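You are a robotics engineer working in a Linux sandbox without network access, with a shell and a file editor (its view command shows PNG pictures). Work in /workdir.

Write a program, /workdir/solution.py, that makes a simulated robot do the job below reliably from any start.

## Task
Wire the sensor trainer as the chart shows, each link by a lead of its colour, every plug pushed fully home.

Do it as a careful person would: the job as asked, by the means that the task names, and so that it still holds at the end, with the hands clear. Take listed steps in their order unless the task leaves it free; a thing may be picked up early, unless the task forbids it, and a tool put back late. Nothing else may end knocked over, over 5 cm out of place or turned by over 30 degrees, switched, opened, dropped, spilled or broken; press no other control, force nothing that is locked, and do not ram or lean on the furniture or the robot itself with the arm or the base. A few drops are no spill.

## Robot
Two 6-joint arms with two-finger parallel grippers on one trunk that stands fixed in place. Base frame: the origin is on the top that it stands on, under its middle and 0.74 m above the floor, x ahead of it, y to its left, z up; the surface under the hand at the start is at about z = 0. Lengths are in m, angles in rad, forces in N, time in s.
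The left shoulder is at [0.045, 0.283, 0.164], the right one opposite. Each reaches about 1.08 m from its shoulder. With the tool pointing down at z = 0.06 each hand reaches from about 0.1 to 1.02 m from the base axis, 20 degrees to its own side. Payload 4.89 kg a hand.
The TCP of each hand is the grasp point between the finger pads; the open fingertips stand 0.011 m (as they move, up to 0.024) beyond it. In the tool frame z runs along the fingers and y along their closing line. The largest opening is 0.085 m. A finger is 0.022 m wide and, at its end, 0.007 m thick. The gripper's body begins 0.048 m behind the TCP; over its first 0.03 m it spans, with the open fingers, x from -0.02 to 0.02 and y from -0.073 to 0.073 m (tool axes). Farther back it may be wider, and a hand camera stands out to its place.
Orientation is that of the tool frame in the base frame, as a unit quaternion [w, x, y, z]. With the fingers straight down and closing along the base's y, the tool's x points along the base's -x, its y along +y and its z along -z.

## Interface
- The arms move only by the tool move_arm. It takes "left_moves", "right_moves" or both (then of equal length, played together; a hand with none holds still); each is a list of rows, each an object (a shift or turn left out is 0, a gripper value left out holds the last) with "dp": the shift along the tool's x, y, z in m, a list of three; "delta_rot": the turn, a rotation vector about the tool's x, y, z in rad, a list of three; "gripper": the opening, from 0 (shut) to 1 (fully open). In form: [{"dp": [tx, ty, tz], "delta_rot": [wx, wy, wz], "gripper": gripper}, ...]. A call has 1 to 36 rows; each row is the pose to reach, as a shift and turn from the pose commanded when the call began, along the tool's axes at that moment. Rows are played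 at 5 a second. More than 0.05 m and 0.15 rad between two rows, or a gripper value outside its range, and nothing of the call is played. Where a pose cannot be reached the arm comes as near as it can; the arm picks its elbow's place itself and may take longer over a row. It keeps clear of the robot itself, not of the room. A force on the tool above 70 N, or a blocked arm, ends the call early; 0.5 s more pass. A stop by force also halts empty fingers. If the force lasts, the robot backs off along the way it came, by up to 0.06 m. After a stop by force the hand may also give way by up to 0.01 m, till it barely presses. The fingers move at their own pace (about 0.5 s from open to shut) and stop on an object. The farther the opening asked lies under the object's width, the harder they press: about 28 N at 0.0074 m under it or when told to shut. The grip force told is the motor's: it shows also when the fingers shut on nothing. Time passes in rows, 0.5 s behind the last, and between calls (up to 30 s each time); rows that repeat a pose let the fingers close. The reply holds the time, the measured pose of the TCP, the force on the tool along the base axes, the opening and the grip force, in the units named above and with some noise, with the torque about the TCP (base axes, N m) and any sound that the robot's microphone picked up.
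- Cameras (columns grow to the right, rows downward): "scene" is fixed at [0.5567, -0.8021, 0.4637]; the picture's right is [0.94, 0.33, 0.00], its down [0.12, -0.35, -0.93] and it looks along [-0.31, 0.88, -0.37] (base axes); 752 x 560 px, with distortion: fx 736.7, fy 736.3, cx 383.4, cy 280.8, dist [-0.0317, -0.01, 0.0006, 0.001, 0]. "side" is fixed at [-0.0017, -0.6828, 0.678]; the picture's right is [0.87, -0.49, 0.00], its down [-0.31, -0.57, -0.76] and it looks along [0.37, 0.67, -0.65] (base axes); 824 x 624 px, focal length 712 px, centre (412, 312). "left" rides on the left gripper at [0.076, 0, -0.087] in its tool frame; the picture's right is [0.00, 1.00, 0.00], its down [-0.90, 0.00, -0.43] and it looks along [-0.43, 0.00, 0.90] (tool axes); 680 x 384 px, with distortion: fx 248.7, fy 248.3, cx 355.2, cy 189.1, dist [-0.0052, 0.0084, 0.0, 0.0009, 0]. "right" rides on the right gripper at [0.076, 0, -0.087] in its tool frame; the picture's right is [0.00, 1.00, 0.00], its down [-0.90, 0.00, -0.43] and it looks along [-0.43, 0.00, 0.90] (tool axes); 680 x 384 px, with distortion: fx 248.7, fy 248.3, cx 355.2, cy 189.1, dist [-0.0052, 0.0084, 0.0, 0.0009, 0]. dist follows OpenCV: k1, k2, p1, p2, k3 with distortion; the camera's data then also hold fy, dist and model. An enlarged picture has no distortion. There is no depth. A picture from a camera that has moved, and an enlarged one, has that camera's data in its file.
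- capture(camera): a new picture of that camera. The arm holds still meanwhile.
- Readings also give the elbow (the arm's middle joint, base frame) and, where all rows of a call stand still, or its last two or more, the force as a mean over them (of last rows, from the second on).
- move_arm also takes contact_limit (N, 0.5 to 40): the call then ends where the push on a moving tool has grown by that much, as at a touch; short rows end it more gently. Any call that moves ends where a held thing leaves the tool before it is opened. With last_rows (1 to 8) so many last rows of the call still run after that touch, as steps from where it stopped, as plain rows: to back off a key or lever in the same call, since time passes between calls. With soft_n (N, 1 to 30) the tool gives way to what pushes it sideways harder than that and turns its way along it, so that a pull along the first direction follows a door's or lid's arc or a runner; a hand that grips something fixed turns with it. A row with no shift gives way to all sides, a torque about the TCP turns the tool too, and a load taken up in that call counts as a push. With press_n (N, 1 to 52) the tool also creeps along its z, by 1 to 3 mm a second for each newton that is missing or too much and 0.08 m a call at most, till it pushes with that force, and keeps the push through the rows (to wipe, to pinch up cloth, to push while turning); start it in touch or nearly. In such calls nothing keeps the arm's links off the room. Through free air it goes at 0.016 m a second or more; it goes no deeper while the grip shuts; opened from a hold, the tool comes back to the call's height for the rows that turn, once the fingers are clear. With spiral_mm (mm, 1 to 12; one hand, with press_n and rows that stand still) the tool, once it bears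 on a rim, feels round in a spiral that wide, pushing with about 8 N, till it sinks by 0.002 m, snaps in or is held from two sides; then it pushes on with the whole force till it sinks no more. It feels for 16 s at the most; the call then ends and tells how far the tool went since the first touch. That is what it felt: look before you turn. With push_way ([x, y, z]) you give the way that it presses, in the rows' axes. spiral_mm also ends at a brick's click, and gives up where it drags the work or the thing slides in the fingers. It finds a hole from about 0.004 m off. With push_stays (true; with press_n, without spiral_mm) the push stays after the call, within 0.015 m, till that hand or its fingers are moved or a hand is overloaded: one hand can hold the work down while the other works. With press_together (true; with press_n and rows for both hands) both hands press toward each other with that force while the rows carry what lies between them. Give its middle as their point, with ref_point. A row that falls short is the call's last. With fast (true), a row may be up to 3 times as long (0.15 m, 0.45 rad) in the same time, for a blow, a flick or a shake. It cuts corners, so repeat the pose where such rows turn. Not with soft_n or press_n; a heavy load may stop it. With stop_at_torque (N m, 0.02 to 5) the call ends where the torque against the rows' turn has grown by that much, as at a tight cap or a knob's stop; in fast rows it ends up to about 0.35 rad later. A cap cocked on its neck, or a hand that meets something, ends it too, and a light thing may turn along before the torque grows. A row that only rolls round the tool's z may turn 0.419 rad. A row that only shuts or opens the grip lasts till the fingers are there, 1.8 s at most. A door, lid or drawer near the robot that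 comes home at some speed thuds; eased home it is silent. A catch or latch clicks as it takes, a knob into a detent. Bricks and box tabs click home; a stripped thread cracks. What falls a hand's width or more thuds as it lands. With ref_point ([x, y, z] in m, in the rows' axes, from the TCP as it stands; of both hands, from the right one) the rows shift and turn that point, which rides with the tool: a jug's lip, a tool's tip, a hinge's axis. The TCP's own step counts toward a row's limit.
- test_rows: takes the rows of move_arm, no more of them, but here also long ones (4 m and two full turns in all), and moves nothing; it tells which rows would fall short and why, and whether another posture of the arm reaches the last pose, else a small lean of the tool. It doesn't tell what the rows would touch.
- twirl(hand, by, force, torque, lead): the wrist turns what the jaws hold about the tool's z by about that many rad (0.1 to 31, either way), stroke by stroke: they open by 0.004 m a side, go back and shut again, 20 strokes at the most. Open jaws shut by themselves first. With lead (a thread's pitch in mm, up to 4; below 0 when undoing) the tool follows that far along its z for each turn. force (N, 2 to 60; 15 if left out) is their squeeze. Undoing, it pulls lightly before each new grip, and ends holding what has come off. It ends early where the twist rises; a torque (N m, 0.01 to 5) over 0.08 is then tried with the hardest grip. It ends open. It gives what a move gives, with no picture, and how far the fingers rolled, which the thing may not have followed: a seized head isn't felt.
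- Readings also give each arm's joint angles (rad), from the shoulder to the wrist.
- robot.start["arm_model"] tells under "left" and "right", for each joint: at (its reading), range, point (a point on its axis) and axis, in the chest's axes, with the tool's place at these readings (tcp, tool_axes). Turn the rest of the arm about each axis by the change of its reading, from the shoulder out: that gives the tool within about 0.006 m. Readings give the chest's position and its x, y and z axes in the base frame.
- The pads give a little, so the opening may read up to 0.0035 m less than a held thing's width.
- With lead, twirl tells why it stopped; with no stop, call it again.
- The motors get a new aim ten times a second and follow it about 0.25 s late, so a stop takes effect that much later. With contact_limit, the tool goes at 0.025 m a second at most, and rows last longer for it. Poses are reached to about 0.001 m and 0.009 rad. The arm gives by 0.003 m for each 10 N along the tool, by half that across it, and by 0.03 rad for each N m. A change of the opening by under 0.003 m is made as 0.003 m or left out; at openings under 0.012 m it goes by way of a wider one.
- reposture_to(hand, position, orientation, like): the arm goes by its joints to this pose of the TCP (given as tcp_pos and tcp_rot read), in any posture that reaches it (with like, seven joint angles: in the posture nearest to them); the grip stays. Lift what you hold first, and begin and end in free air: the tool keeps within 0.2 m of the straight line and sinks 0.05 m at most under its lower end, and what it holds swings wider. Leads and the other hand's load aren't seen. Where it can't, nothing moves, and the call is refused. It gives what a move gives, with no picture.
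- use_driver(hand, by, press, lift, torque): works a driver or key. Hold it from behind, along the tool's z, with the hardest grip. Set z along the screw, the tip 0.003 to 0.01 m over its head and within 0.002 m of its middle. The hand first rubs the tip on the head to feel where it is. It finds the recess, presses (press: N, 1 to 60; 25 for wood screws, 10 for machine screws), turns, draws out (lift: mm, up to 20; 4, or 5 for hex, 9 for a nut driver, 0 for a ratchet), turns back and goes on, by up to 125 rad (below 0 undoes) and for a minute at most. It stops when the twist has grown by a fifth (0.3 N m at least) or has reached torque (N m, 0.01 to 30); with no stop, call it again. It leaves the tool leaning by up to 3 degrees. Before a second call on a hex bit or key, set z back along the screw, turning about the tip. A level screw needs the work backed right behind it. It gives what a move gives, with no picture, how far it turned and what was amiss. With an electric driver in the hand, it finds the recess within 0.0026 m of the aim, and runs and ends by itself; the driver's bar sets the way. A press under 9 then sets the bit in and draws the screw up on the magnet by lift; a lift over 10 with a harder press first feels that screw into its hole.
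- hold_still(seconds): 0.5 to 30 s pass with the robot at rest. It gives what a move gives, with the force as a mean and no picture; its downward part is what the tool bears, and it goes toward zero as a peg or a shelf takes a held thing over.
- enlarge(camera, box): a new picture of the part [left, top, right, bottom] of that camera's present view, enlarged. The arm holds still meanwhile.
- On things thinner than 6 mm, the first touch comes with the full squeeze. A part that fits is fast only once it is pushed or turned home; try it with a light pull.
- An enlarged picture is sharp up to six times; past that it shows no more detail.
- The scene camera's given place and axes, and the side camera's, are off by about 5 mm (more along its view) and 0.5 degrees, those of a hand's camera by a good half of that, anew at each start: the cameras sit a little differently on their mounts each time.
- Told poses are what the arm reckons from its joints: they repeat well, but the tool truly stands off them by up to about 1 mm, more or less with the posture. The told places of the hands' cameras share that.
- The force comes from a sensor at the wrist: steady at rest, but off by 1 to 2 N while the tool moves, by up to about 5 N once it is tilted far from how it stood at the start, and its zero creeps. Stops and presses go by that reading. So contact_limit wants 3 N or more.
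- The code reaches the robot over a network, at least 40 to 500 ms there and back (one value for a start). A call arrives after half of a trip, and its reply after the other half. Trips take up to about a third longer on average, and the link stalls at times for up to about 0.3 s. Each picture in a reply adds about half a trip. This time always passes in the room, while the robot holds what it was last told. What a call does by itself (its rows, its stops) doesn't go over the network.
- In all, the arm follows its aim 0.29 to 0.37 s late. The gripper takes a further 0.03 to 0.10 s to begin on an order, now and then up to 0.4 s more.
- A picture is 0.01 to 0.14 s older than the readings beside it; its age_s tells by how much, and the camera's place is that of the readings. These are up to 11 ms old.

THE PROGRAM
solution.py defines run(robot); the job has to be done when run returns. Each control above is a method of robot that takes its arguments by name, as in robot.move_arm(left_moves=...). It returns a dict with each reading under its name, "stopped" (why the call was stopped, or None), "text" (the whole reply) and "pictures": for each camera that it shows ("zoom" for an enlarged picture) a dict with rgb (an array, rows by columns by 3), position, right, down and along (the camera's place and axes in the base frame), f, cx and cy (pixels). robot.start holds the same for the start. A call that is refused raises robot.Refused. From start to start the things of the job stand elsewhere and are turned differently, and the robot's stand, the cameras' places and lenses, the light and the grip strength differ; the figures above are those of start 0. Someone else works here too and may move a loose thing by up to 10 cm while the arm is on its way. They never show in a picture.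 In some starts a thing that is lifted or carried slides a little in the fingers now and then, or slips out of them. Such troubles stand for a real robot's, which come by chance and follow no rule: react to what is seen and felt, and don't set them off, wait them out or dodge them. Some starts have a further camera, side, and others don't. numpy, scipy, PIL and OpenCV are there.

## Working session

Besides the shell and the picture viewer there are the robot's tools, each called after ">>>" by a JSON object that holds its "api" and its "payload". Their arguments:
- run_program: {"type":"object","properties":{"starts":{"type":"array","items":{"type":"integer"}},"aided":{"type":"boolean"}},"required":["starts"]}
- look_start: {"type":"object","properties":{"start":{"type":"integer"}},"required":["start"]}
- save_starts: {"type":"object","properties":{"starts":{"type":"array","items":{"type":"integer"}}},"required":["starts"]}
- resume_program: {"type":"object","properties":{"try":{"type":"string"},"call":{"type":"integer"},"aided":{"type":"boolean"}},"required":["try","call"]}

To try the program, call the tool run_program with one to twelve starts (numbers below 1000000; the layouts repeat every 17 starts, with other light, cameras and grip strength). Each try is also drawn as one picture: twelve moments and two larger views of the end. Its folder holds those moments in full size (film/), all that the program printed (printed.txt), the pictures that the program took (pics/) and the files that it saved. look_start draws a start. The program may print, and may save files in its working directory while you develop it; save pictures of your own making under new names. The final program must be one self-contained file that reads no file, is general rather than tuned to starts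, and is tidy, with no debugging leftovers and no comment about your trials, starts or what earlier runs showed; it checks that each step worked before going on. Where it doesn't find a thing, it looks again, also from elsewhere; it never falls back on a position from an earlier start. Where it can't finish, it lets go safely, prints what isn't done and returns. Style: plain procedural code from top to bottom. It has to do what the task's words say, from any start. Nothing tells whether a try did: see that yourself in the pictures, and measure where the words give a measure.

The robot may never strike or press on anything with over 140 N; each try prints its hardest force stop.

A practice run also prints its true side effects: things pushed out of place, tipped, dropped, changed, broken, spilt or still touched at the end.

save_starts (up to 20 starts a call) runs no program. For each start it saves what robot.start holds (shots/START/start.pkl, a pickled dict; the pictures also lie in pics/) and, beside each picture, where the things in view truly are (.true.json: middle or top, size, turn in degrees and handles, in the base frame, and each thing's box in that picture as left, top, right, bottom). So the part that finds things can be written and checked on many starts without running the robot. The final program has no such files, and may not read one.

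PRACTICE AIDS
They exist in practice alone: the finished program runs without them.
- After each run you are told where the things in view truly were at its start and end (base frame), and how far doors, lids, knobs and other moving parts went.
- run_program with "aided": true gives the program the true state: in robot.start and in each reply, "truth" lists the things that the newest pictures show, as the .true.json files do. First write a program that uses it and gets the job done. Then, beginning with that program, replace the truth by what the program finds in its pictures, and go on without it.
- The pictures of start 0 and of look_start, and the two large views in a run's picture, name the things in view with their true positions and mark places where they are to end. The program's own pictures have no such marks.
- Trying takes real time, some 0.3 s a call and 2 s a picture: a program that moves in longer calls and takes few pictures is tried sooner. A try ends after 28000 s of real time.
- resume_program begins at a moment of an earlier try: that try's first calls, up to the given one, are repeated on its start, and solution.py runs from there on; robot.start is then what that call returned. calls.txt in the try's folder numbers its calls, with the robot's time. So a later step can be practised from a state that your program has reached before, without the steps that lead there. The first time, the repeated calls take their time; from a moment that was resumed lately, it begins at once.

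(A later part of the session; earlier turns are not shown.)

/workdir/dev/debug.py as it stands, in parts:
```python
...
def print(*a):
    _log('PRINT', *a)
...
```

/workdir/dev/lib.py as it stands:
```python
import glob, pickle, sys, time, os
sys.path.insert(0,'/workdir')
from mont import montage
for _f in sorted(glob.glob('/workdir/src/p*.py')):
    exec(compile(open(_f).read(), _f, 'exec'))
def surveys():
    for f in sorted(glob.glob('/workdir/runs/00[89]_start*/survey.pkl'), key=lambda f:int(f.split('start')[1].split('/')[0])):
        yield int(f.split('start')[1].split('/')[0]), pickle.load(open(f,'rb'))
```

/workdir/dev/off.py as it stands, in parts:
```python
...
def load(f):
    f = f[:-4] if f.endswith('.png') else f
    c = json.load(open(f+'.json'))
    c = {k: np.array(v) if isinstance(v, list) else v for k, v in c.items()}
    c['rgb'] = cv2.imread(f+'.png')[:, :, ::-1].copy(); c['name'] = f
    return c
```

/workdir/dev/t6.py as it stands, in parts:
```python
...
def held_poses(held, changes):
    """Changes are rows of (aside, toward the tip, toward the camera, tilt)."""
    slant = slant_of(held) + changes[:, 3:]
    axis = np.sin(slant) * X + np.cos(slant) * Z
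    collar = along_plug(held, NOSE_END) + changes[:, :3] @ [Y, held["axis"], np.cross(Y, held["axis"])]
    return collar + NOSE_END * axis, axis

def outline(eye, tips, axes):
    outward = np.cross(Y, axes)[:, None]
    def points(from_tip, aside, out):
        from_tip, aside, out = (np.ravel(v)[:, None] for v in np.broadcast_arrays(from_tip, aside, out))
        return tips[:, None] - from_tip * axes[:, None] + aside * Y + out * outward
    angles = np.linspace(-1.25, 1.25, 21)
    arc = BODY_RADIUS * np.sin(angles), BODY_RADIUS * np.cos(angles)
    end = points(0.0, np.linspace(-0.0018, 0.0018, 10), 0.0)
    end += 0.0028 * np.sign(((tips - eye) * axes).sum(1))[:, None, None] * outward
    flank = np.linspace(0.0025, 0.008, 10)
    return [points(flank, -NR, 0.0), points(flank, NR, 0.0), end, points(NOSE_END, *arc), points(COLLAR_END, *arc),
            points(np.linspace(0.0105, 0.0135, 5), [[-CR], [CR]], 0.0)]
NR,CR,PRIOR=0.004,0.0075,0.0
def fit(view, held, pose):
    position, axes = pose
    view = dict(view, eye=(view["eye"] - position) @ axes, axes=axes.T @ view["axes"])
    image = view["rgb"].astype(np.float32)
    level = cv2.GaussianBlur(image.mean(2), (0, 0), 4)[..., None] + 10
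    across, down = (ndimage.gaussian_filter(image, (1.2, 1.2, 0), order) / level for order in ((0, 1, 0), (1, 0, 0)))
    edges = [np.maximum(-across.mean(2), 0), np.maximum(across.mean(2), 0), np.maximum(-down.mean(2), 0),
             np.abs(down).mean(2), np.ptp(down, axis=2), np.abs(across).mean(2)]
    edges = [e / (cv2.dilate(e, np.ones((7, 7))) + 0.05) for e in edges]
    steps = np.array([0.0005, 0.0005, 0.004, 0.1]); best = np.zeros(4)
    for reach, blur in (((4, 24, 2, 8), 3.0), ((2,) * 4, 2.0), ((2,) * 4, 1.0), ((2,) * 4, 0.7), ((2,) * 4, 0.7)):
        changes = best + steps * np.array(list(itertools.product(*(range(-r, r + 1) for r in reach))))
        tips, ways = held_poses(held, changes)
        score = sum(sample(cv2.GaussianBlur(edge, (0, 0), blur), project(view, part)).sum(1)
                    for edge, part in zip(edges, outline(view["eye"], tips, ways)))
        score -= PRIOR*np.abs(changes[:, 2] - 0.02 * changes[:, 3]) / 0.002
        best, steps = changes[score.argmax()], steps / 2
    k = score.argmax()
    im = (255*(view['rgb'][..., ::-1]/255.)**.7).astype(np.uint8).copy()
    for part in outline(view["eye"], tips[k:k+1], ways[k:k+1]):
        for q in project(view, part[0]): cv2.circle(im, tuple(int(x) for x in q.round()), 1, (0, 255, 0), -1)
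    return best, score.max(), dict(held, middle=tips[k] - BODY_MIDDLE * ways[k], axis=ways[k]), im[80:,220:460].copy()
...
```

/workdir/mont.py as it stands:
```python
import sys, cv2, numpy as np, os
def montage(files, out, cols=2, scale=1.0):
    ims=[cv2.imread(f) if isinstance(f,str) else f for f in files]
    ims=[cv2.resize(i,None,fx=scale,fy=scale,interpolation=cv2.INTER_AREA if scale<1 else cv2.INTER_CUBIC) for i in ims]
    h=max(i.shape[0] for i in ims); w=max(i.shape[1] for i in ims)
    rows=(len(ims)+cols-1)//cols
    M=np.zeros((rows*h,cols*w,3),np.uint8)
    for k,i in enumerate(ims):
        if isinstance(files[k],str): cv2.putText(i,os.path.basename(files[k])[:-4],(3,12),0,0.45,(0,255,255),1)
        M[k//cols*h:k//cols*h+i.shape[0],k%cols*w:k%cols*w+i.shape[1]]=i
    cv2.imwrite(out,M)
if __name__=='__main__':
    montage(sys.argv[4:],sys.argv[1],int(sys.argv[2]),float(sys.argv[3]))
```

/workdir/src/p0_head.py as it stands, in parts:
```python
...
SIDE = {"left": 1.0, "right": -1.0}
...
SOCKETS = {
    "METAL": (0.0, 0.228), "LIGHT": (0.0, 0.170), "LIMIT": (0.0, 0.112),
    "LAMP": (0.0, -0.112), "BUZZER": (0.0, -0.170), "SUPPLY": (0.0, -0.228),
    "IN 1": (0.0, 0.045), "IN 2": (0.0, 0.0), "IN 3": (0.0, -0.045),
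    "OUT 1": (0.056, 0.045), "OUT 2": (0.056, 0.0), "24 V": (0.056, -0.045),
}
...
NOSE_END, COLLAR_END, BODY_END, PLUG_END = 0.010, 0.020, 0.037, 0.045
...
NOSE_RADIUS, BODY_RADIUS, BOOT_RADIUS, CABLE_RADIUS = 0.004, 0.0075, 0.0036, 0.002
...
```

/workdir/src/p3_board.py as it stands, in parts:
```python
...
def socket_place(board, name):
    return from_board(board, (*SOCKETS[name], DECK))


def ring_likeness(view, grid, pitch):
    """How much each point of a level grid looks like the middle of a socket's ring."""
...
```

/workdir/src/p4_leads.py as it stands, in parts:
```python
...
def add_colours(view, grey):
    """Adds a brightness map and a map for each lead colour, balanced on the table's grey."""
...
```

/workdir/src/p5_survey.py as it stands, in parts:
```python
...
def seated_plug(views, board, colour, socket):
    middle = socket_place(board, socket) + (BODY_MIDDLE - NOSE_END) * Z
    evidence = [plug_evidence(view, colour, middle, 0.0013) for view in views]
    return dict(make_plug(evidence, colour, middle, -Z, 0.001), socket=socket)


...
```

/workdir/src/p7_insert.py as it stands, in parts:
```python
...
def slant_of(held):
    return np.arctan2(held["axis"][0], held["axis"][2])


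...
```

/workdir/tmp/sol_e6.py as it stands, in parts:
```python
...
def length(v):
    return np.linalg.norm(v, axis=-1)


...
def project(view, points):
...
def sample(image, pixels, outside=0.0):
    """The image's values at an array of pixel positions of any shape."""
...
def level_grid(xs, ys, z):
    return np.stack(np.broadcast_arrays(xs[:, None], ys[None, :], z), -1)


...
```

View /workdir/tmp/d.png

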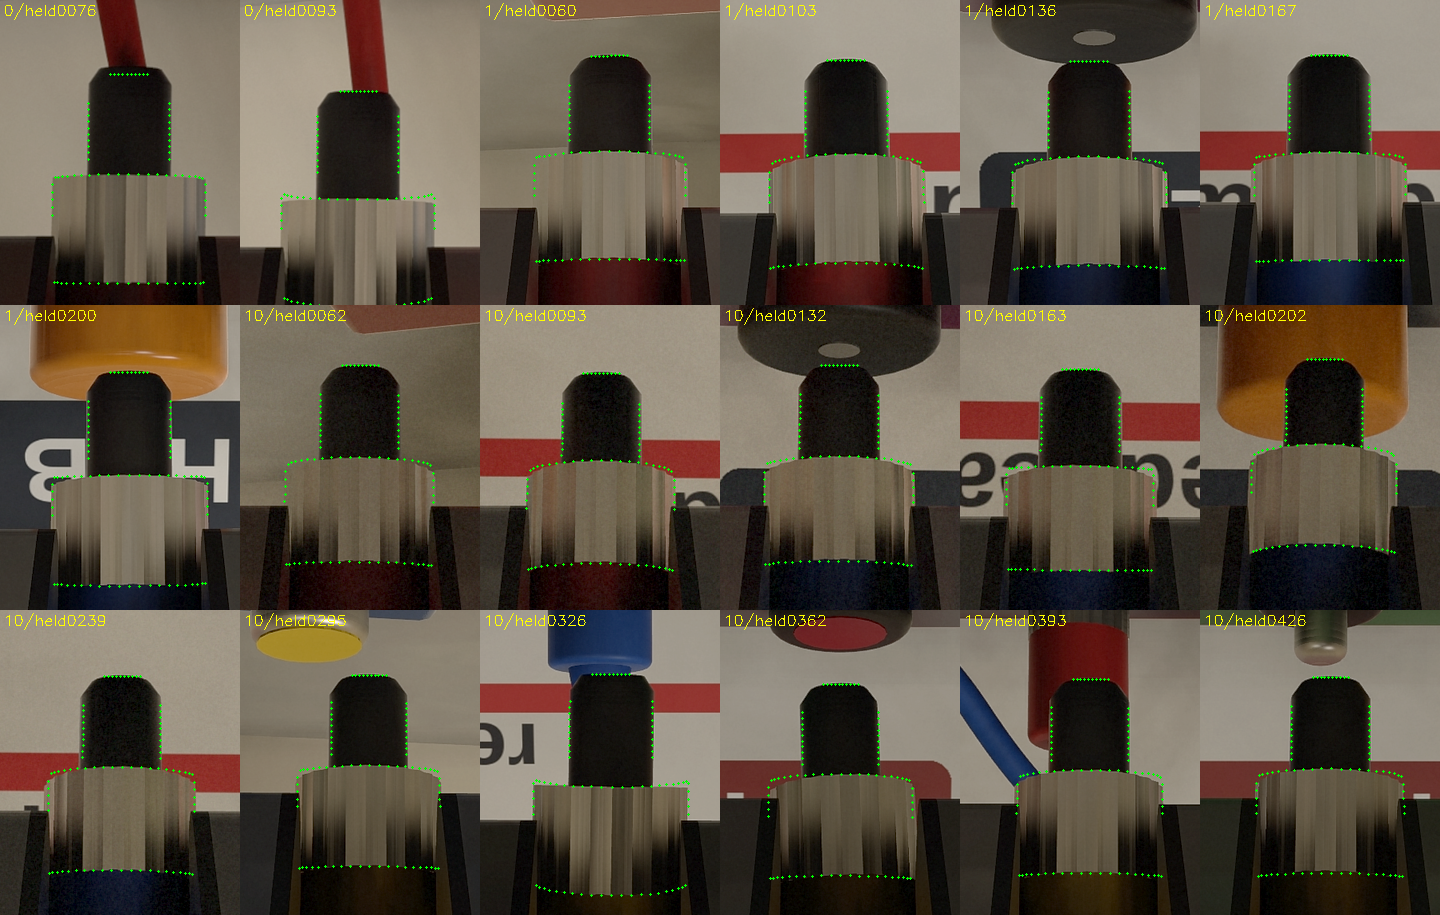

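```bash
cd /workdir && python3 - <<'E'
s=open('dev/t6.py').read()
s=s.replace("arc = BODY_RADIUS * np.sin(angles), BODY_RADIUS * np.cos(angles)","arc = CR * np.sin(angles), CR * np.cos(angles)")
s=s.replace("end = points(0.0,","end = points(E0,").replace("0.0028 *","ER *").replace("points(COLLAR_END, *arc)","points(CE, *arc)")
s=s.replace("NR,CR,PRIOR=0.004,0.0075,0.0","NR,CR,PRIOR,E0,ER,CE=0.004,0.0075,0.0,0.0,0.003,0.020\nif len(sys.argv)>1: exec(sys.argv[1])")
open('dev/t6.py','w').write(s)
t=s[:s.index("def fit(")]+'''
res=[]
for f in sorted(glob.glob('runs/012*/held*.pkl'))[::2]:
    d=pickle.load(open(f,'rb')); view,held=d['view'],d['held']; position, axes = d['pose']
    view = dict(view, eye=(view["eye"] - position) @ axes, axes=axes.T @ view["axes"])
    image = view["rgb"].astype(np.float32)
    level = cv2.GaussianBlur(image.mean(2), (0, 0), 4)[..., None] + 10
    across, down = (ndimage.gaussian_filter(image, (1.2, 1.2, 0), order)  for order in ((0, 1, 0), (1, 0, 0)))
    edges = [np.maximum(-across.mean(2), 0), np.maximum(across.mean(2), 0), np.maximum(-down.mean(2), 0),
             np.abs(down).mean(2), np.ptp(down, axis=2), np.abs(across).mean(2)]
    edges = [e / (cv2.dilate(e, np.ones((7, 7))) + 1.5) for e in edges]
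    ch=np.array([(a,b,0,0) for a in np.arange(-20,21)*1e-4 for b in np.arange(-40,41)*1e-4])
    NR,CR,E0,CE=0.0041,0.0076,0.0,0.020
    sc=[sample(e,project(view,p)).sum(1) for e,p in zip(edges,outline(view['eye'],*held_poses(held,ch)))]
    b=ch[(sc[0]+sc[1]+sc[3]).argmax()][None]; r=[]
    for name,idx,rng in (('NR',(0,1),np.arange(3.6,4.6,.02)),('CR',(5,),np.arange(7.2,8.2,.02)),('E0',(2,),np.arange(-2,2,.04)),('CE',(4,),np.arange(18,22,.04))):
        v=[]; old=globals()[name]
        for x in rng:
            globals()[name]=x/1000; o=outline(view['eye'],*held_poses(held,b)); v.append(sum(sample(edges[i],project(view,o[i])).sum() for i in idx))
        globals()[name]=old; r.append(rng[np.argmax(v)])
    res.append(r+[slant_of(held)])
res=np.array(res); print(np.round(np.percentile(res,[16,50,84],axis=0),2))
for s in (0.6,0.8,0.9,1.0): print(s,np.round(np.median(res[abs(res[:,4]-s)<.04],0),2))
'''
open('dev/t7.py','w').write(t)
E
python3 dev/t7.py 2>&1 | grep -v Warn
```

```text
[[ 4.04  7.52 -1.2  19.92  0.8 ]
 [ 4.1   7.66 -1.04 20.04  0.8 ]
 [ 4.18  7.72 -0.88 20.12  1.  ]]
0.6 [ 4.14  7.54 -1.16 20.16  0.6 ]
0.8 [ 4.1   7.64 -1.04 20.04  0.8 ]
0.9 [ 4.08  7.66 -1.   20.    0.9 ]
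1.0 [ 4.14  7.7  -1.04 20.04  1.  ]
```

```bash
cd /workdir && python3 dev/t6.py "NR,CR,E0=0.0041,0.00767,-0.001" | tail -32
```

```text
start7/held0176.pkl [-1.4, 1.2, -3.5, 3.6, 37.3, 3.7, -1.0, 0.0, 2.5, -0.6, 0.4, 1.2] 1
start7/held0207.pkl [-1.2, 1.9, -2.8, 4.3, 40.7, 3.9, -1.5, -0.9, 3.3, 0.2, -0.2, 1.0] 1
start7/held0242.pkl [-1.3, 0.4, -3.5, 1.1, 40.2, 3.7, 0.2, 0.2, -1.1, -0.3, 0.3, 0.5] 2
start7/held0248.pkl [0.4, 0.3, -2.8, 3.2, 42.6, 3.6, 0.4, -0.5, 2.3, 0.4, -1.1, -0.2] 1
start7/held0285.pkl [-1.0, 1.4, -2.8, 4.3, 39.4, 2.0, -2.6, 0.2, 2.4, -0.5, 0.3, 1.6] 2
start7/held0352.pkl [1.4, -0.3, -3.3, 2.9, 36.6, 3.4, 1.3, 0.3, 2.1, -0.2, -0.6, 0.0] 1
start7/held0383.pkl [1.3, -0.2, -1.5, 3.2, 40.0, 0.1, 0.6, 0.5, 1.4, -2.1, -0.7, 0.4] 2
start8/held0090.pkl [0.1, 2.2, -5.8, 5.7, 36.7, nan, nan, nan, nan, nan, nan, nan] nan
start8/held0123.pkl [0.7, 1.2, -3.5, 3.9, 41.6, 4.1, 0.3, -0.4, 2.7, -0.2, -0.4, 0.8] 1
start8/held0154.pkl [0.2, 1.3, -2.3, 5.4, 45.9, 3.0, 0.1, -0.2, 2.4, -0.4, -0.1, 1.2] 3
start8/held0218.pkl [0.8, 2.3, -6.8, 5.7, 39.0, 7.8, 0.0, -1.2, 5.8, -0.2, -0.7, 1.2] 0
start8/held0290.pkl [-1.7, -1.0, -3.0, 1.4, 39.7, 2.1, -1.9, -0.3, 0.5, -1.2, -0.1, -1.3] 1
start8/held0326.pkl [-1.0, -1.6, 2.8, -0.4, 42.9, -3.6, -1.8, 2.1, -0.5, -1.3, 0.1, 0.5] 1
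start8/held0357.pkl [-1.0, -0.3, -2.5, 2.5, 40.6, 1.7, -1.0, -0.3, 1.5, -1.3, 0.0, -0.6] 1
start8/held0445.pkl [-1.4, -0.4, 3.5, 22.6, 44.6, -1.0, -0.8, 1.2, -0.3, -2.5, 0.4, 1.8] 23
start8/held0460.pkl [0.3, -11.1, 11.5, -37.2, 28.6, nan, nan, nan, nan, nan, nan, nan] nan
start9/held0059.pkl [0.4, 0.9, -2.8, 3.6, 40.6, nan, nan, nan, nan, nan, nan, nan] nan
start9/held0090.pkl [-0.2, 0.1, -4.8, 3.6, 37.7, nan, nan, nan, nan, nan, nan, nan] nan
start9/held0193.pkl [1.8, 6.2, 8.5, -40.1, 26.8, nan, nan, nan, nan, nan, nan, nan] nan
start9/held0230.pkl [0.0, 0.7, -3.3, 4.3, 39.9, 4.3, -1.4, -0.1, 3.9, 0.3, -0.2, 0.6] 0
start9/held0236.pkl [-0.7, -2.4, -10.2, 9.0, 34.0, 10.1, -3.7, -2.6, 6.0, -1.3, 0.5, -4.8] 3
start9/held0279.pkl [-0.3, -1.4, -2.5, 4.3, 44.1, 3.6, -0.9, -0.6, 3.3, 0.4, 0.5, -2.0] 1
start9/held0347.pkl [0.4, 0.3, -2.5, 2.9, 43.9, 2.8, -0.1, -0.4, 2.8, -0.4, -0.5, -0.0] 0
start9/held0454.pkl [-0.5, 3.8, -9.3, 4.3, 37.9, 9.4, 1.5, -1.8, 3.1, -0.7, 0.5, 2.0] 1
start9/held0485.pkl [-0.6, 0.9, -2.3, 1.4, 46.4, 2.3, -0.4, 1.0, 0.4, -0.1, 0.5, 1.9] 1
start9/held0549.pkl [-0.0, 3.5, -8.0, 5.4, 36.0, 9.8, 0.1, -2.0, 3.0, 0.7, 0.2, 1.5] 2
113 0.5911145210266113
[[-1.6 -2.1 -8.6 -2.1 33.2 -1.9 -2.  -1.9 -1.8 -2.1 -0.8 -1.4]
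 [-0.9 -0.9 -3.5 -0.4 37.5 -0.8 -1.  -0.5 -0.5 -1.  -0.6 -0.2]
 [-0.1  0.2 -1.5  1.8 42.5  1.9  0.   0.5  0.5 -0.3 -0.1  0.6]
 [ 0.9  1.4  0.2  3.9 45.4  4.2  0.8  1.3  2.6  0.3  0.4  1.8]
 [ 1.6  3.4  3.3  5.7 48.4  9.9  1.4  2.1  4.7  1.1  0.7  2.7]]
```

View /workdir/tmp/d.png

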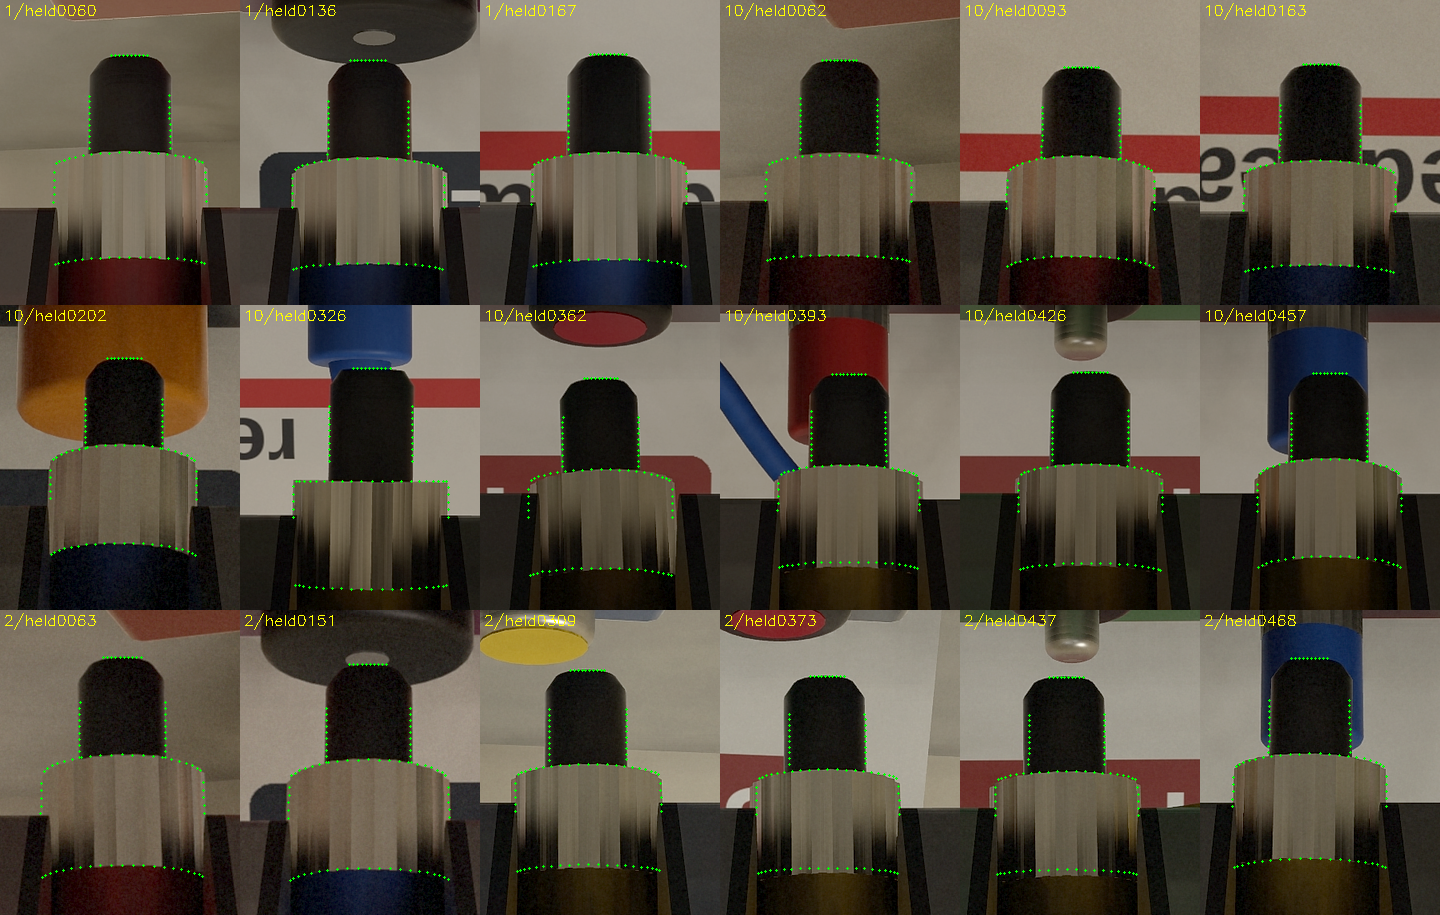

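```bash
cd /workdir && sed -i 's/collar = along_plug(held, NOSE_END) + changes/collar = along_plug(held, 0.029) + changes/; s/return collar + NOSE_END \* axis, axis/return collar + 0.029 * axis, axis/; s/np.abs(changes\[:, 2\] - 0.02 \* changes\[:, 3\])/np.abs(changes[:, 2])/' dev/t6.py && python3 dev/t6.py "NR,CR,E0,PRIOR=0.0041,0.00767,-0.001,30" | tail -22
```

```text
start10/held0426.pkl [1.1, -1.2, 0.0, 1.1, 39.9, 0.1, 1.1, 0.8, 0.1, 0.2, 0.1, -0.5] 1
start10/held0457.pkl [0.9, -0.8, 0.0, -3.6, 39.8, 1.0, 0.3, 0.8, -0.6, 0.6, -0.6, -0.1] 4
start2/held0063.pkl [-0.2, 1.1, 0.0, 0.4, 37.5, nan, nan, nan, nan, nan, nan, nan] nan
start2/held0209.pkl [0.3, 1.5, 0.0, -9.0, 36.0, 1.2, 0.8, -0.2, 8.2, 0.1, 0.5, 1.2] 1
start2/held0468.pkl [-1.3, 0.7, 0.0, 2.1, 36.5, 0.2, -1.1, 1.1, 0.0, 0.4, 0.2, 1.7] 2
start3/held0288.pkl [1.5, -2.3, 0.0, 2.1, 38.3, 0.2, 0.8, 1.5, -0.6, 0.5, -0.6, -0.8] 3
start5/held0062.pkl [-0.3, -0.8, 0.0, 1.4, 37.9, nan, nan, nan, nan, nan, nan, nan] nan
start5/held0358.pkl [-0.3, 1.0, 0.0, -0.7, 39.8, 0.6, -0.2, 1.5, -0.4, 0.5, 0.1, 2.6] 1
start5/held0391.pkl [-0.2, 2.8, 0.0, -15.8, 30.7, 2.0, -0.3, -0.7, 15.0, 0.3, -0.1, 1.8] 1
start5/held0422.pkl [-0.8, -0.2, 0.0, 1.1, 39.9, 0.9, -0.1, 2.5, -1.0, 1.1, 0.7, 2.3] 2
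start6/held0399.pkl [0.7, -1.5, 0.0, 0.7, 38.6, -1.0, 0.3, 0.9, -0.4, -0.8, -0.4, -0.6] 1
start8/held0445.pkl [-1.4, -0.6, 0.0, 17.5, 34.0, -4.2, -1.2, 2.6, -5.3, -2.5, 0.4, 1.8] 23
start8/held0460.pkl [-0.3, 2.6, 0.0, -45.8, 24.8, -0.3, -1.2, -6.7, -1.4, -5.0, -1.6, -6.0] 47
start9/held0193.pkl [-1.2, 3.0, 0.0, -34.4, 28.1, 0.8, -1.8, -7.0, 31.2, -1.1, 1.5, -5.1] 3
start9/held0236.pkl [-0.4, -3.2, 0.0, -14.0, 28.7, 0.0, -0.3, -1.5, 10.9, -1.3, 0.5, -4.8] 3
start9/held0549.pkl [-0.2, 0.4, 0.0, 1.1, 38.0, 0.5, -0.0, 1.1, -1.2, 0.7, 0.2, 1.5] 2
113 0.6266252994537354
[[ -1.7  -2.3   0.  -15.8  29.1  -2.2  -1.7  -2.3  -1.3  -2.3  -1.1  -4.9]
 [ -1.   -1.2   0.   -0.7  39.9  -1.   -1.1   0.6  -0.8  -1.1  -0.6  -0.3]
 [ -0.2  -0.4   0.    0.4  43.6  -0.3  -0.1   1.1  -0.2  -0.3  -0.1   0.5]
 [  0.8   0.6   0.    1.1  46.8   0.3   0.7   1.6   0.6   0.3   0.4   1.8]
 [  1.4   2.8   0.    3.1  48.9   1.3   1.2   2.5  14.    1.    0.8   2.7]]
```

```bash
cd /workdir && python3 - <<'E'
s=open('dev/t6.py').read()
a=s.index("    steps = np.array([0.0005"); b=s.index("    k = score.argmax()")
s=s[:a]+'''    dice = np.random.default_rng(0)
    changes = dice.normal(size=(20000, 4)) * (0.001, 0.004, 0.002, 0.3) * dice.uniform(0.3, 1.3, (20000, 1))
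    for blur in (4.0, 3.0, 2.5, 2.0, 1.5, 1.2, 1.0):
        tips, ways = held_poses(held, changes)
        score = sum(sample(cv2.GaussianBlur(edge, (0, 0), blur), project(view, part)).sum(1)
                    for edge, part in zip(edges, outline(view["eye"], tips, ways)))
        score -= PRIOR/blur*np.abs(changes[:, 2]) / 0.002
        best = changes[score.argmax()]
        changes = np.repeat(changes[score.argsort()[-60:]], 50, 0)
        changes += dice.normal(size=changes.shape) * blur * (5e-5, 1e-4, 3e-4, 0.012)
'''+s[b:]
s=s.replace("or s<40 ","")
open('dev/t6.py','w').write(s)
E
python3 dev/t6.py "NR,CR,E0,PRIOR=0.00405,0.0076,-0.001,3" | tail -22
```

```text
start10/held0326.pkl [0.8, -1.2, 0.2, 4.3, 38.3, 0.4, 0.1, 0.9, 0.2, 1.1, -0.6, -0.4] 4
start6/held0399.pkl [0.7, -0.5, 0.0, 7.7, 34.9, -1.7, 0.2, 0.0, 6.6, -0.8, -0.4, -0.6] 1
start8/held0445.pkl [-1.4, 0.4, -1.9, 21.4, 38.0, -2.8, -1.0, 1.8, -1.5, -2.5, 0.4, 1.8] 23
start8/held0460.pkl [-0.4, 1.8, 0.1, -44.1, 25.2, -0.5, -1.3, -6.0, -3.1, -5.0, -1.6, -6.0] 47
start9/held0236.pkl [-0.3, -3.5, 0.1, -13.0, 27.5, -0.1, -0.2, -1.2, 9.9, -1.3, 0.5, -4.8] 3
113 0.6124138832092285
[[-1.7 -2.4 -0.1 -3.6 31.6 -2.2 -1.7 -0.2 -1.3 -2.3 -1.1 -4.9]
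 [-0.9 -1.2 -0.  -0.8 38.2 -1.2 -1.1  0.6 -0.7 -1.1 -0.6 -0.3]
 [-0.1 -0.4  0.   0.3 40.9 -0.4 -0.   1.1 -0.3 -0.3 -0.1  0.5]
 [ 0.8  0.5  0.1  1.3 43.2  0.2  0.8  1.6  0.5  0.3  0.4  1.8]
 [ 1.5  1.1  0.4  4.  45.2  0.9  1.3  2.4  2.   1.   0.8  2.7]]
```

```bash
cd /workdir && cat >> dev/lib.py <<'E'
def load_sv(f):
    d=pickle.load(open(f,'rb'))
    for v in d['views']:
        v['open']=np.unpackbits(v['open'],1)[:,:680].astype(np.float32); add_colours(v,d['job']['grey'][d['hand']])
    return d
E
cat > dev/t8.py <<'E'
import sys; sys.path.insert(0,'dev')
from lib import *
R={0:[],1:[]}
for f in sorted(glob.glob('runs/012*/sv*.pkl')):
    d=pickle.load(open(f,'rb')); b=d['job']['board'][d['hand']]
    for s in SOCKETS:
        p=socket_place(b,s); span=np.arange(-15,16)*0.001; g=level_grid(p[0]+span,p[1]+span,p[2]); l=[]
        for v in d['views']:
            q=project(v,p)
            l.append(ring_likeness(v,g,0.001).max() if 12<q[0]<668 and 12<q[1]<373 else 0)
        filled=s in d['job']['seated'] or ('start7' in f and s=='24 V' and int(f[-6:-4])>5)
        R[int(filled)].append((round(float(sorted(l)[-1]),2),round(float(sorted(l)[-2]),2),s,f[14:-4],d['hand']))
print(sorted(R[1])[-12:]); print(len(R[0]),sorted(x for x in R[0] if SOCKETS[x[2]][1]*SIDE[x[4]]>-0.1)[:25])
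E
python3 dev/t8.py
```

```text
[(0.72, 0.65, 'OUT 1', '7/sv16', 'left'), (0.72, 0.65, 'SUPPLY', '6/sv02', 'right'), (0.72, 0.68, 'OUT 1', '6/sv15', 'left'), (0.72, 0.68, 'SUPPLY', '1/sv06', 'right'), (0.72, 0.71, 'SUPPLY', '1/sv09', 'right'), (0.73, 0.65, 'SUPPLY', '2/sv04', 'right'), (0.74, 0.66, 'BUZZER', '1/sv10', 'right'), (0.74, 0.66, 'OUT 2', '9/sv06', 'right'), (0.74, 0.68, 'OUT 1', '6/sv17', 'left'), (0.75, 0.62, 'BUZZER', '1/sv11', 'right'), (0.75, 0.63, 'BUZZER', '1/sv05', 'right'), (0.77, 0.63, 'BUZZER', '5/sv05', 'right')]
890 [(0.59, 0.57, 'LIMIT', '7/sv13', 'left'), (0.59, 0.59, 'LIGHT', '8/sv09', 'left'), (0.65, 0.63, 'IN 3', '9/sv08', 'right'), (0.66, 0.61, 'LIGHT', '6/sv09', 'left'), (0.73, 0.61, 'LIGHT', '9/sv11', 'left'), (0.74, 0.69, 'LIGHT', '9/sv10', 'left'), (0.74, 0.7, 'IN 3', '7/sv07', 'right'), (0.74, 0.71, 'LIMIT', '9/sv10', 'left'), (0.76, 0.73, 'IN 2', '8/sv14', 'left'), (0.76, 0.75, 'BUZZER', '7/sv04', 'right'), (0.76, 0.75, 'IN 2', '9/sv06', 'right'), (0.77, 0.67, 'LIGHT', '6/sv08', 'left'), (0.77, 0.73, 'LIGHT', '5/sv08', 'left'), (0.77, 0.74, 'BUZZER', '1/sv02', 'right'), (0.77, 0.76, 'LIGHT', '2/sv10', 'left'), (0.78, 0.74, 'LAMP', '7/sv07', 'right'), (0.78, 0.75, 'IN 3', '9/sv09', 'right'), (0.78, 0.76, 'LIGHT', '8/sv08', 'left'), (0.78, 0.77, 'IN 3', '9/sv07', 'right'), (0.78, 0.77, 'LIGHT', '8/sv07', 'left'), (0.79, 0.66, 'LIGHT', '3/sv08', 'left'), (0.79, 0.75, 'IN 2', '8/sv16', 'left'), (0.8, 0.75, 'LIGHT', '3/sv07', 'left'), (0.8, 0.76, 'LAMP', '9/sv05', 'right'), (0.8, 0.76, 'LIMIT', '5/sv08', 'left')]
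```

```bash
cd /workdir && cat > dev/t8.py <<'E'
import sys; sys.path.insert(0,'dev')
from lib import *
R={0:[],1:[]}
for f in sorted(glob.glob('runs/012*/sv*.pkl')):
    d=load_sv(f); b=d['job']['board'][d['hand']]
    for *ss,c in d['job']['links']:
      for s in ss:
        p=socket_place(b,s); l=[]
        for v in d['views']:
            if sample(v['open'],project(v,p+0.02*Z))>0.5: l.append(round(float(seated_plug([v],b,c,s)['likeness'][2]),2))
        filled=s in d['job']['seated'] or ('start7' in f and s=='24 V' and int(f[-6:-4])>4)
        if len(l)>=3 and (filled or s!='SUPPLY'): R[int(filled)].append((sorted(l)[-2],sorted(l)[-1],len(l),s,f[14:-4],d['hand']))
print(sorted(R[1])[:10]); print(len(R[0]),sorted(R[0])[-10:])
E
python3 dev/t8.py
```

```text
[(-0.45, 0.04, 3, '24 V', '7/sv10', 'left'), (-0.43, 0.05, 3, '24 V', '7/sv14', 'left'), (-0.41, 0.05, 3, '24 V', '7/sv12', 'left'), (-0.39, 0.19, 3, '24 V', '7/sv13', 'left'), (-0.38, 0.18, 3, '24 V', '7/sv11', 'left'), (-0.37, 0.17, 3, '24 V', '7/sv15', 'left'), (-0.36, -0.04, 4, '24 V', '7/sv16', 'left'), (-0.04, 0.13, 3, '24 V', '3/sv09', 'left'), (-0.01, 0.13, 3, '24 V', '3/sv07', 'left'), (0.0, 0.13, 3, '24 V', '3/sv11', 'left')]
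870 [(-0.08, -0.03, 6, 'IN 2', '8/sv14', 'left'), (-0.08, 0.24, 6, 'LIMIT', '7/sv13', 'left'), (-0.07, 0.17, 5, 'IN 2', '6/sv12', 'left'), (-0.06, -0.01, 6, 'IN 2', '8/sv15', 'left'), (0.0, 0.33, 5, 'IN 2', '2/sv14', 'left'), (0.01, 0.09, 4, 'IN 2', '6/sv14', 'left'), (0.01, 0.11, 6, 'IN 2', '6/sv15', 'left'), (0.21, 0.26, 6, 'IN 2', '8/sv13', 'left'), (0.22, 0.26, 6, 'IN 2', '8/sv11', 'left'), (0.25, 0.4, 6, 'IN 2', '8/sv12', 'left')]
```

```bash
cd /workdir && p() { grep -A16 "SURVEY $2 " runs/012_start$1/log.txt | grep -E "   plug [0-9]+ $3|leads" | cut -d' ' -f5- | cut -c1-140; }; p 1 2 red; p 6 6 blue; p 6 16 yellow;  p 9 5 blue; python3 - <<'E'
import cv2
from mont import montage
ims=[]
for f,v in (('1/sv02',4),('6/sv06',4),('6/sv16',4),('9/sv05',4)):
    im=cv2.imread('runs/012_start'+f+'.jpg')
    for view in (v,5): ims.append(im[view//2*385:view//2*385+385,view%2*680:view%2*680+680][:330].copy())
montage(ims,'tmp/d.png',2,1)
E
```

```text
 plug 0 red SUPPLY [378, -182, 54] hd 0 tilt 0 lk [-0.9, -0.16, 0.92]
leads [(3, 4, 6.5, 315), (1, 2, 6.8, 310), (9, 10, 6.0, 315), (6, 7, 5.5, 315), (5, 8, 11.2, 320)]
 plug 0 red SUPPLY [378, -182, 54] hd 0 tilt 0 lk [-0.83, -0.16, 0.93]
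 plug 1 red  [334, -175, 22] hd 32 tilt 33 lk [0.09, 0.05, 0.89]
 plug 2 blue BUZZER [428, -176, 55] hd 0 tilt 0 lk [-0.61, 0.07, 0.68] TRUE err [0.1, -1.0, 0.8] hd -4 tilt 0
 plug 3 blue OUT 2 [484, -6, 55] hd 0 tilt 0 lk [-0.32, 0.11, 0.85] TRUE err [0.3, -1.0, 0.8] hd -73 tilt 0
 plug 4 blue LAMP [428, -118, 55] hd 0 tilt 0 lk [0.09, -0.0, 0.85] TRUE err [0.2, -1.0, 0.8] hd -3 tilt 1
 plug 5 blue  [342, -162, 10] hd 36 tilt 81 lk [0.68, 0.18, 0.76] TRUE err [1.4, -0.5, 0.9] hd 32 tilt 80
leads [(0, 1, 7.3, 315), (3, 4, 20.5, 325), (2, 5, 18.2, 260), (9, 11, 7.6, 315), (7, 10, 6.8, 315), (6, 8, 5.7, 315)]
 plug 7 yellow METAL [427, 224, 55] hd 0 tilt 0 lk [-0.71, -0.1, 0.77] TRUE err [-0.8, 0.8, 1.1] hd 12 tilt 0
 plug 8 yellow IN 1 [427, 41, 55] hd 0 tilt 0 lk [-1.12, -0.69, 0.95] TRUE err [-0.8, 0.8, 1.1] hd 33 tilt 0
 plug 9 yellow LIGHT [427, 166, 55] hd 0 tilt 0 lk [-0.63, -0.55, 0.91] TRUE err [-0.8, 0.8, 1.1] hd 22 tilt 1
 plug 10 yellow IN 3 [427, -49, 55] hd 0 tilt 0 lk [-0.58, -0.46, 0.94] TRUE err [-0.8, 0.8, 1.1] hd 147 tilt 0
 plug 11 yellow LIMIT [427, 108, 55] hd 0 tilt 0 lk [-0.68, -0.64, 0.93] TRUE err [-0.8, 0.8, 1.1] hd -7 tilt 1
 plug 12 yellow  [327, 108, 8] hd -31 tilt 90 lk [0.7, 0.09, 0.87] TRUE err [-0.5, 1.2, 0.3] hd -31 tilt 90
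 plug 13 yellow  [403, 134, 52] hd -15 tilt 26 lk [0.64, -0.07, 0.39]
 plug 14 yellow  [405, 77, 52] hd 77 tilt 80 lk [0.68, -0.11, 0.32]
leads [(0, 1, 9.1, 315), (4, 5, 28.3, 320), (2, 3, 6.8, 315), (12, 13, 14.7, 330), (11, 14, 12.6, 305), (9, 10, 10.8, 305), (7, 8, 5.4, 315)
 plug 2 blue BUZZER [428, -125, 55] hd 0 tilt 0 lk [-0.44, 0.15, 0.62] TRUE err [0.1, 0.2, 0.5] hd 2 tilt 0
 plug 3 blue OUT 2 [484, 45, 55] hd 0 tilt 0 lk [-0.16, 0.08, 0.77] TRUE err [0.1, 0.2, 0.5] hd 251 tilt 0
 plug 4 blue  [277, 0, 9] hd 8 tilt 82 lk [0.69, 0.17, 0.73] TRUE err [0.6, 0.5, 0.4] hd 10 tilt 82
 plug 5 blue  [329, -84, 12] hd 40 tilt 67 lk [0.63, 0.16, 0.72] TRUE err [-0.0, 0.7, 0.1] hd 31 tilt 68
 plug 6 blue  [422, -44, 45] hd 68 tilt 81 lk [0.35, 0.0, 0.48]
leads [(0, 1, 25.5, 270), (4, 5, 5.7, 315), (2, 3, 18.9, 290), (11, 12, 6.8, 315), (9, 10, 6.1, 315), (7, 8, 5.9, 315)]
```

View /workdir/tmp/d.png

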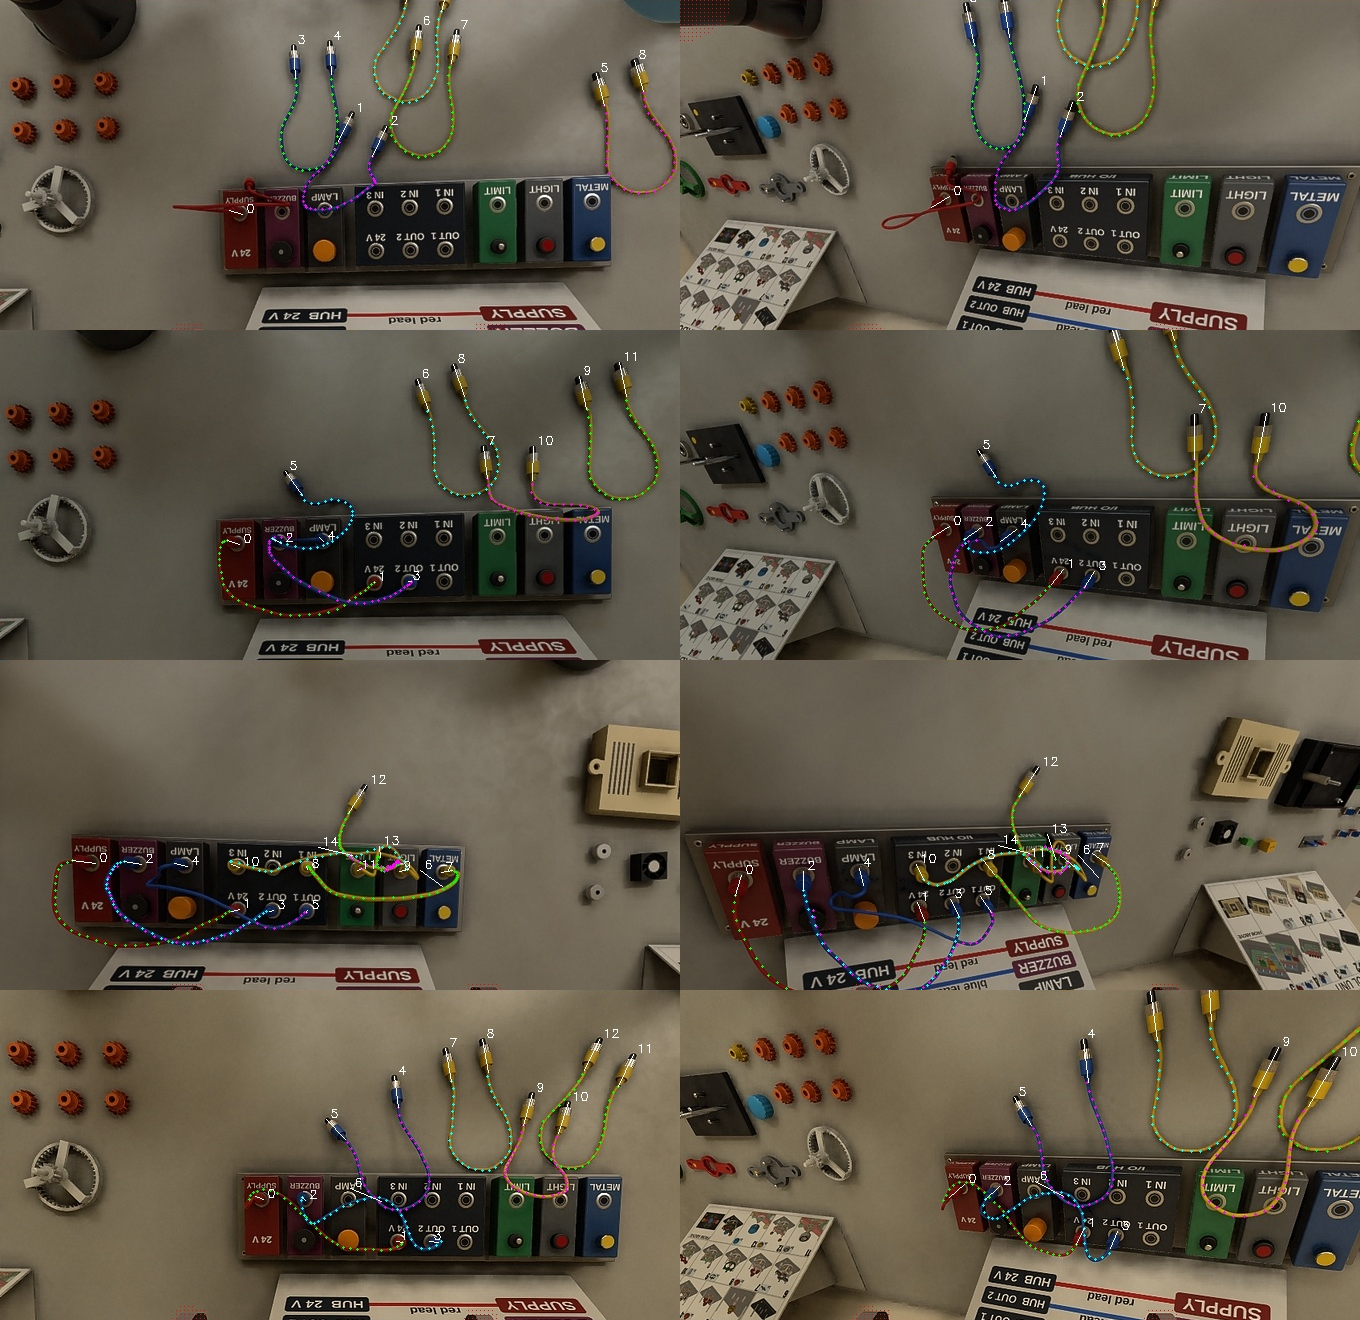

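```bash
cd /workdir && cat > dev/t9.py <<'E'
import sys; sys.path.insert(0,'dev')
from lib import *
ims=[]
for r in sys.argv[1:]:
    d=pickle.load(open(f'runs/{r}/sv01.pkl','rb')); v=d['views'][1]
    g=level_grid(np.arange(0.46,0.08,-0.001),np.arange(0.1,-0.35,-0.001),0.003)
    im=sample(v['rgb'][...,::-1].copy(),project(v,g)); im=(255*(im/255.)**0.7).astype(np.uint8); cv2.putText(im,r,(5,15),0,.5,(0,255,0)); ims.append(im)
    L=d['leads']; out=[]
    for a,b in itertools.combinations(L,2):
        D=length(a['cable'][:,None,:2]-b['cable'][:,:2]); lab,n=ndimage.label(D<0.005,np.ones((3,3)))
        for k in range(1,n+1):
            i,j=np.nonzero(lab==k)
            if 'yellow' not in (a['colour'],) : out.append(f"{a['colour'][0]}-{b['colour'][0]} {np.round(a['cable'][i,:2].mean(0)*1000).astype(int)} {1000*(a['cable'][i,2]-b['cable'][j,2]).mean():.1f}")
    print(r,out)
montage(ims,'tmp/d.png',3,1)
E
python3 dev/t9.py 012_start{0,2,5,7,9,10,3,8,6}
```

```text
012_start0 ['r-b [ 252 -165] -3.1', 'b-b [ 325 -180] 7.5', 'b-b [ 260 -162] 4.1']
012_start2 ['r-b [ 349 -190] 0.2']
012_start5 ['r-b [ 325 -207] 0.3', 'b-b [ 375 -134] 1.4', 'b-b [ 348 -116] -8.4', 'b-y [367  -9] 0.4']
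012_start7 ['b-b [307 -59] -2.6', 'b-y [385   3] 14.8', 'b-y [363  25] 9.1']
012_start9 ['b-b [323 -47] -0.2']
012_start10 ['r-b [ 288 -253] 0.6']
012_start3 ['r-b [ 354 -235] 23.9']
012_start8 []
012_start6 []
```

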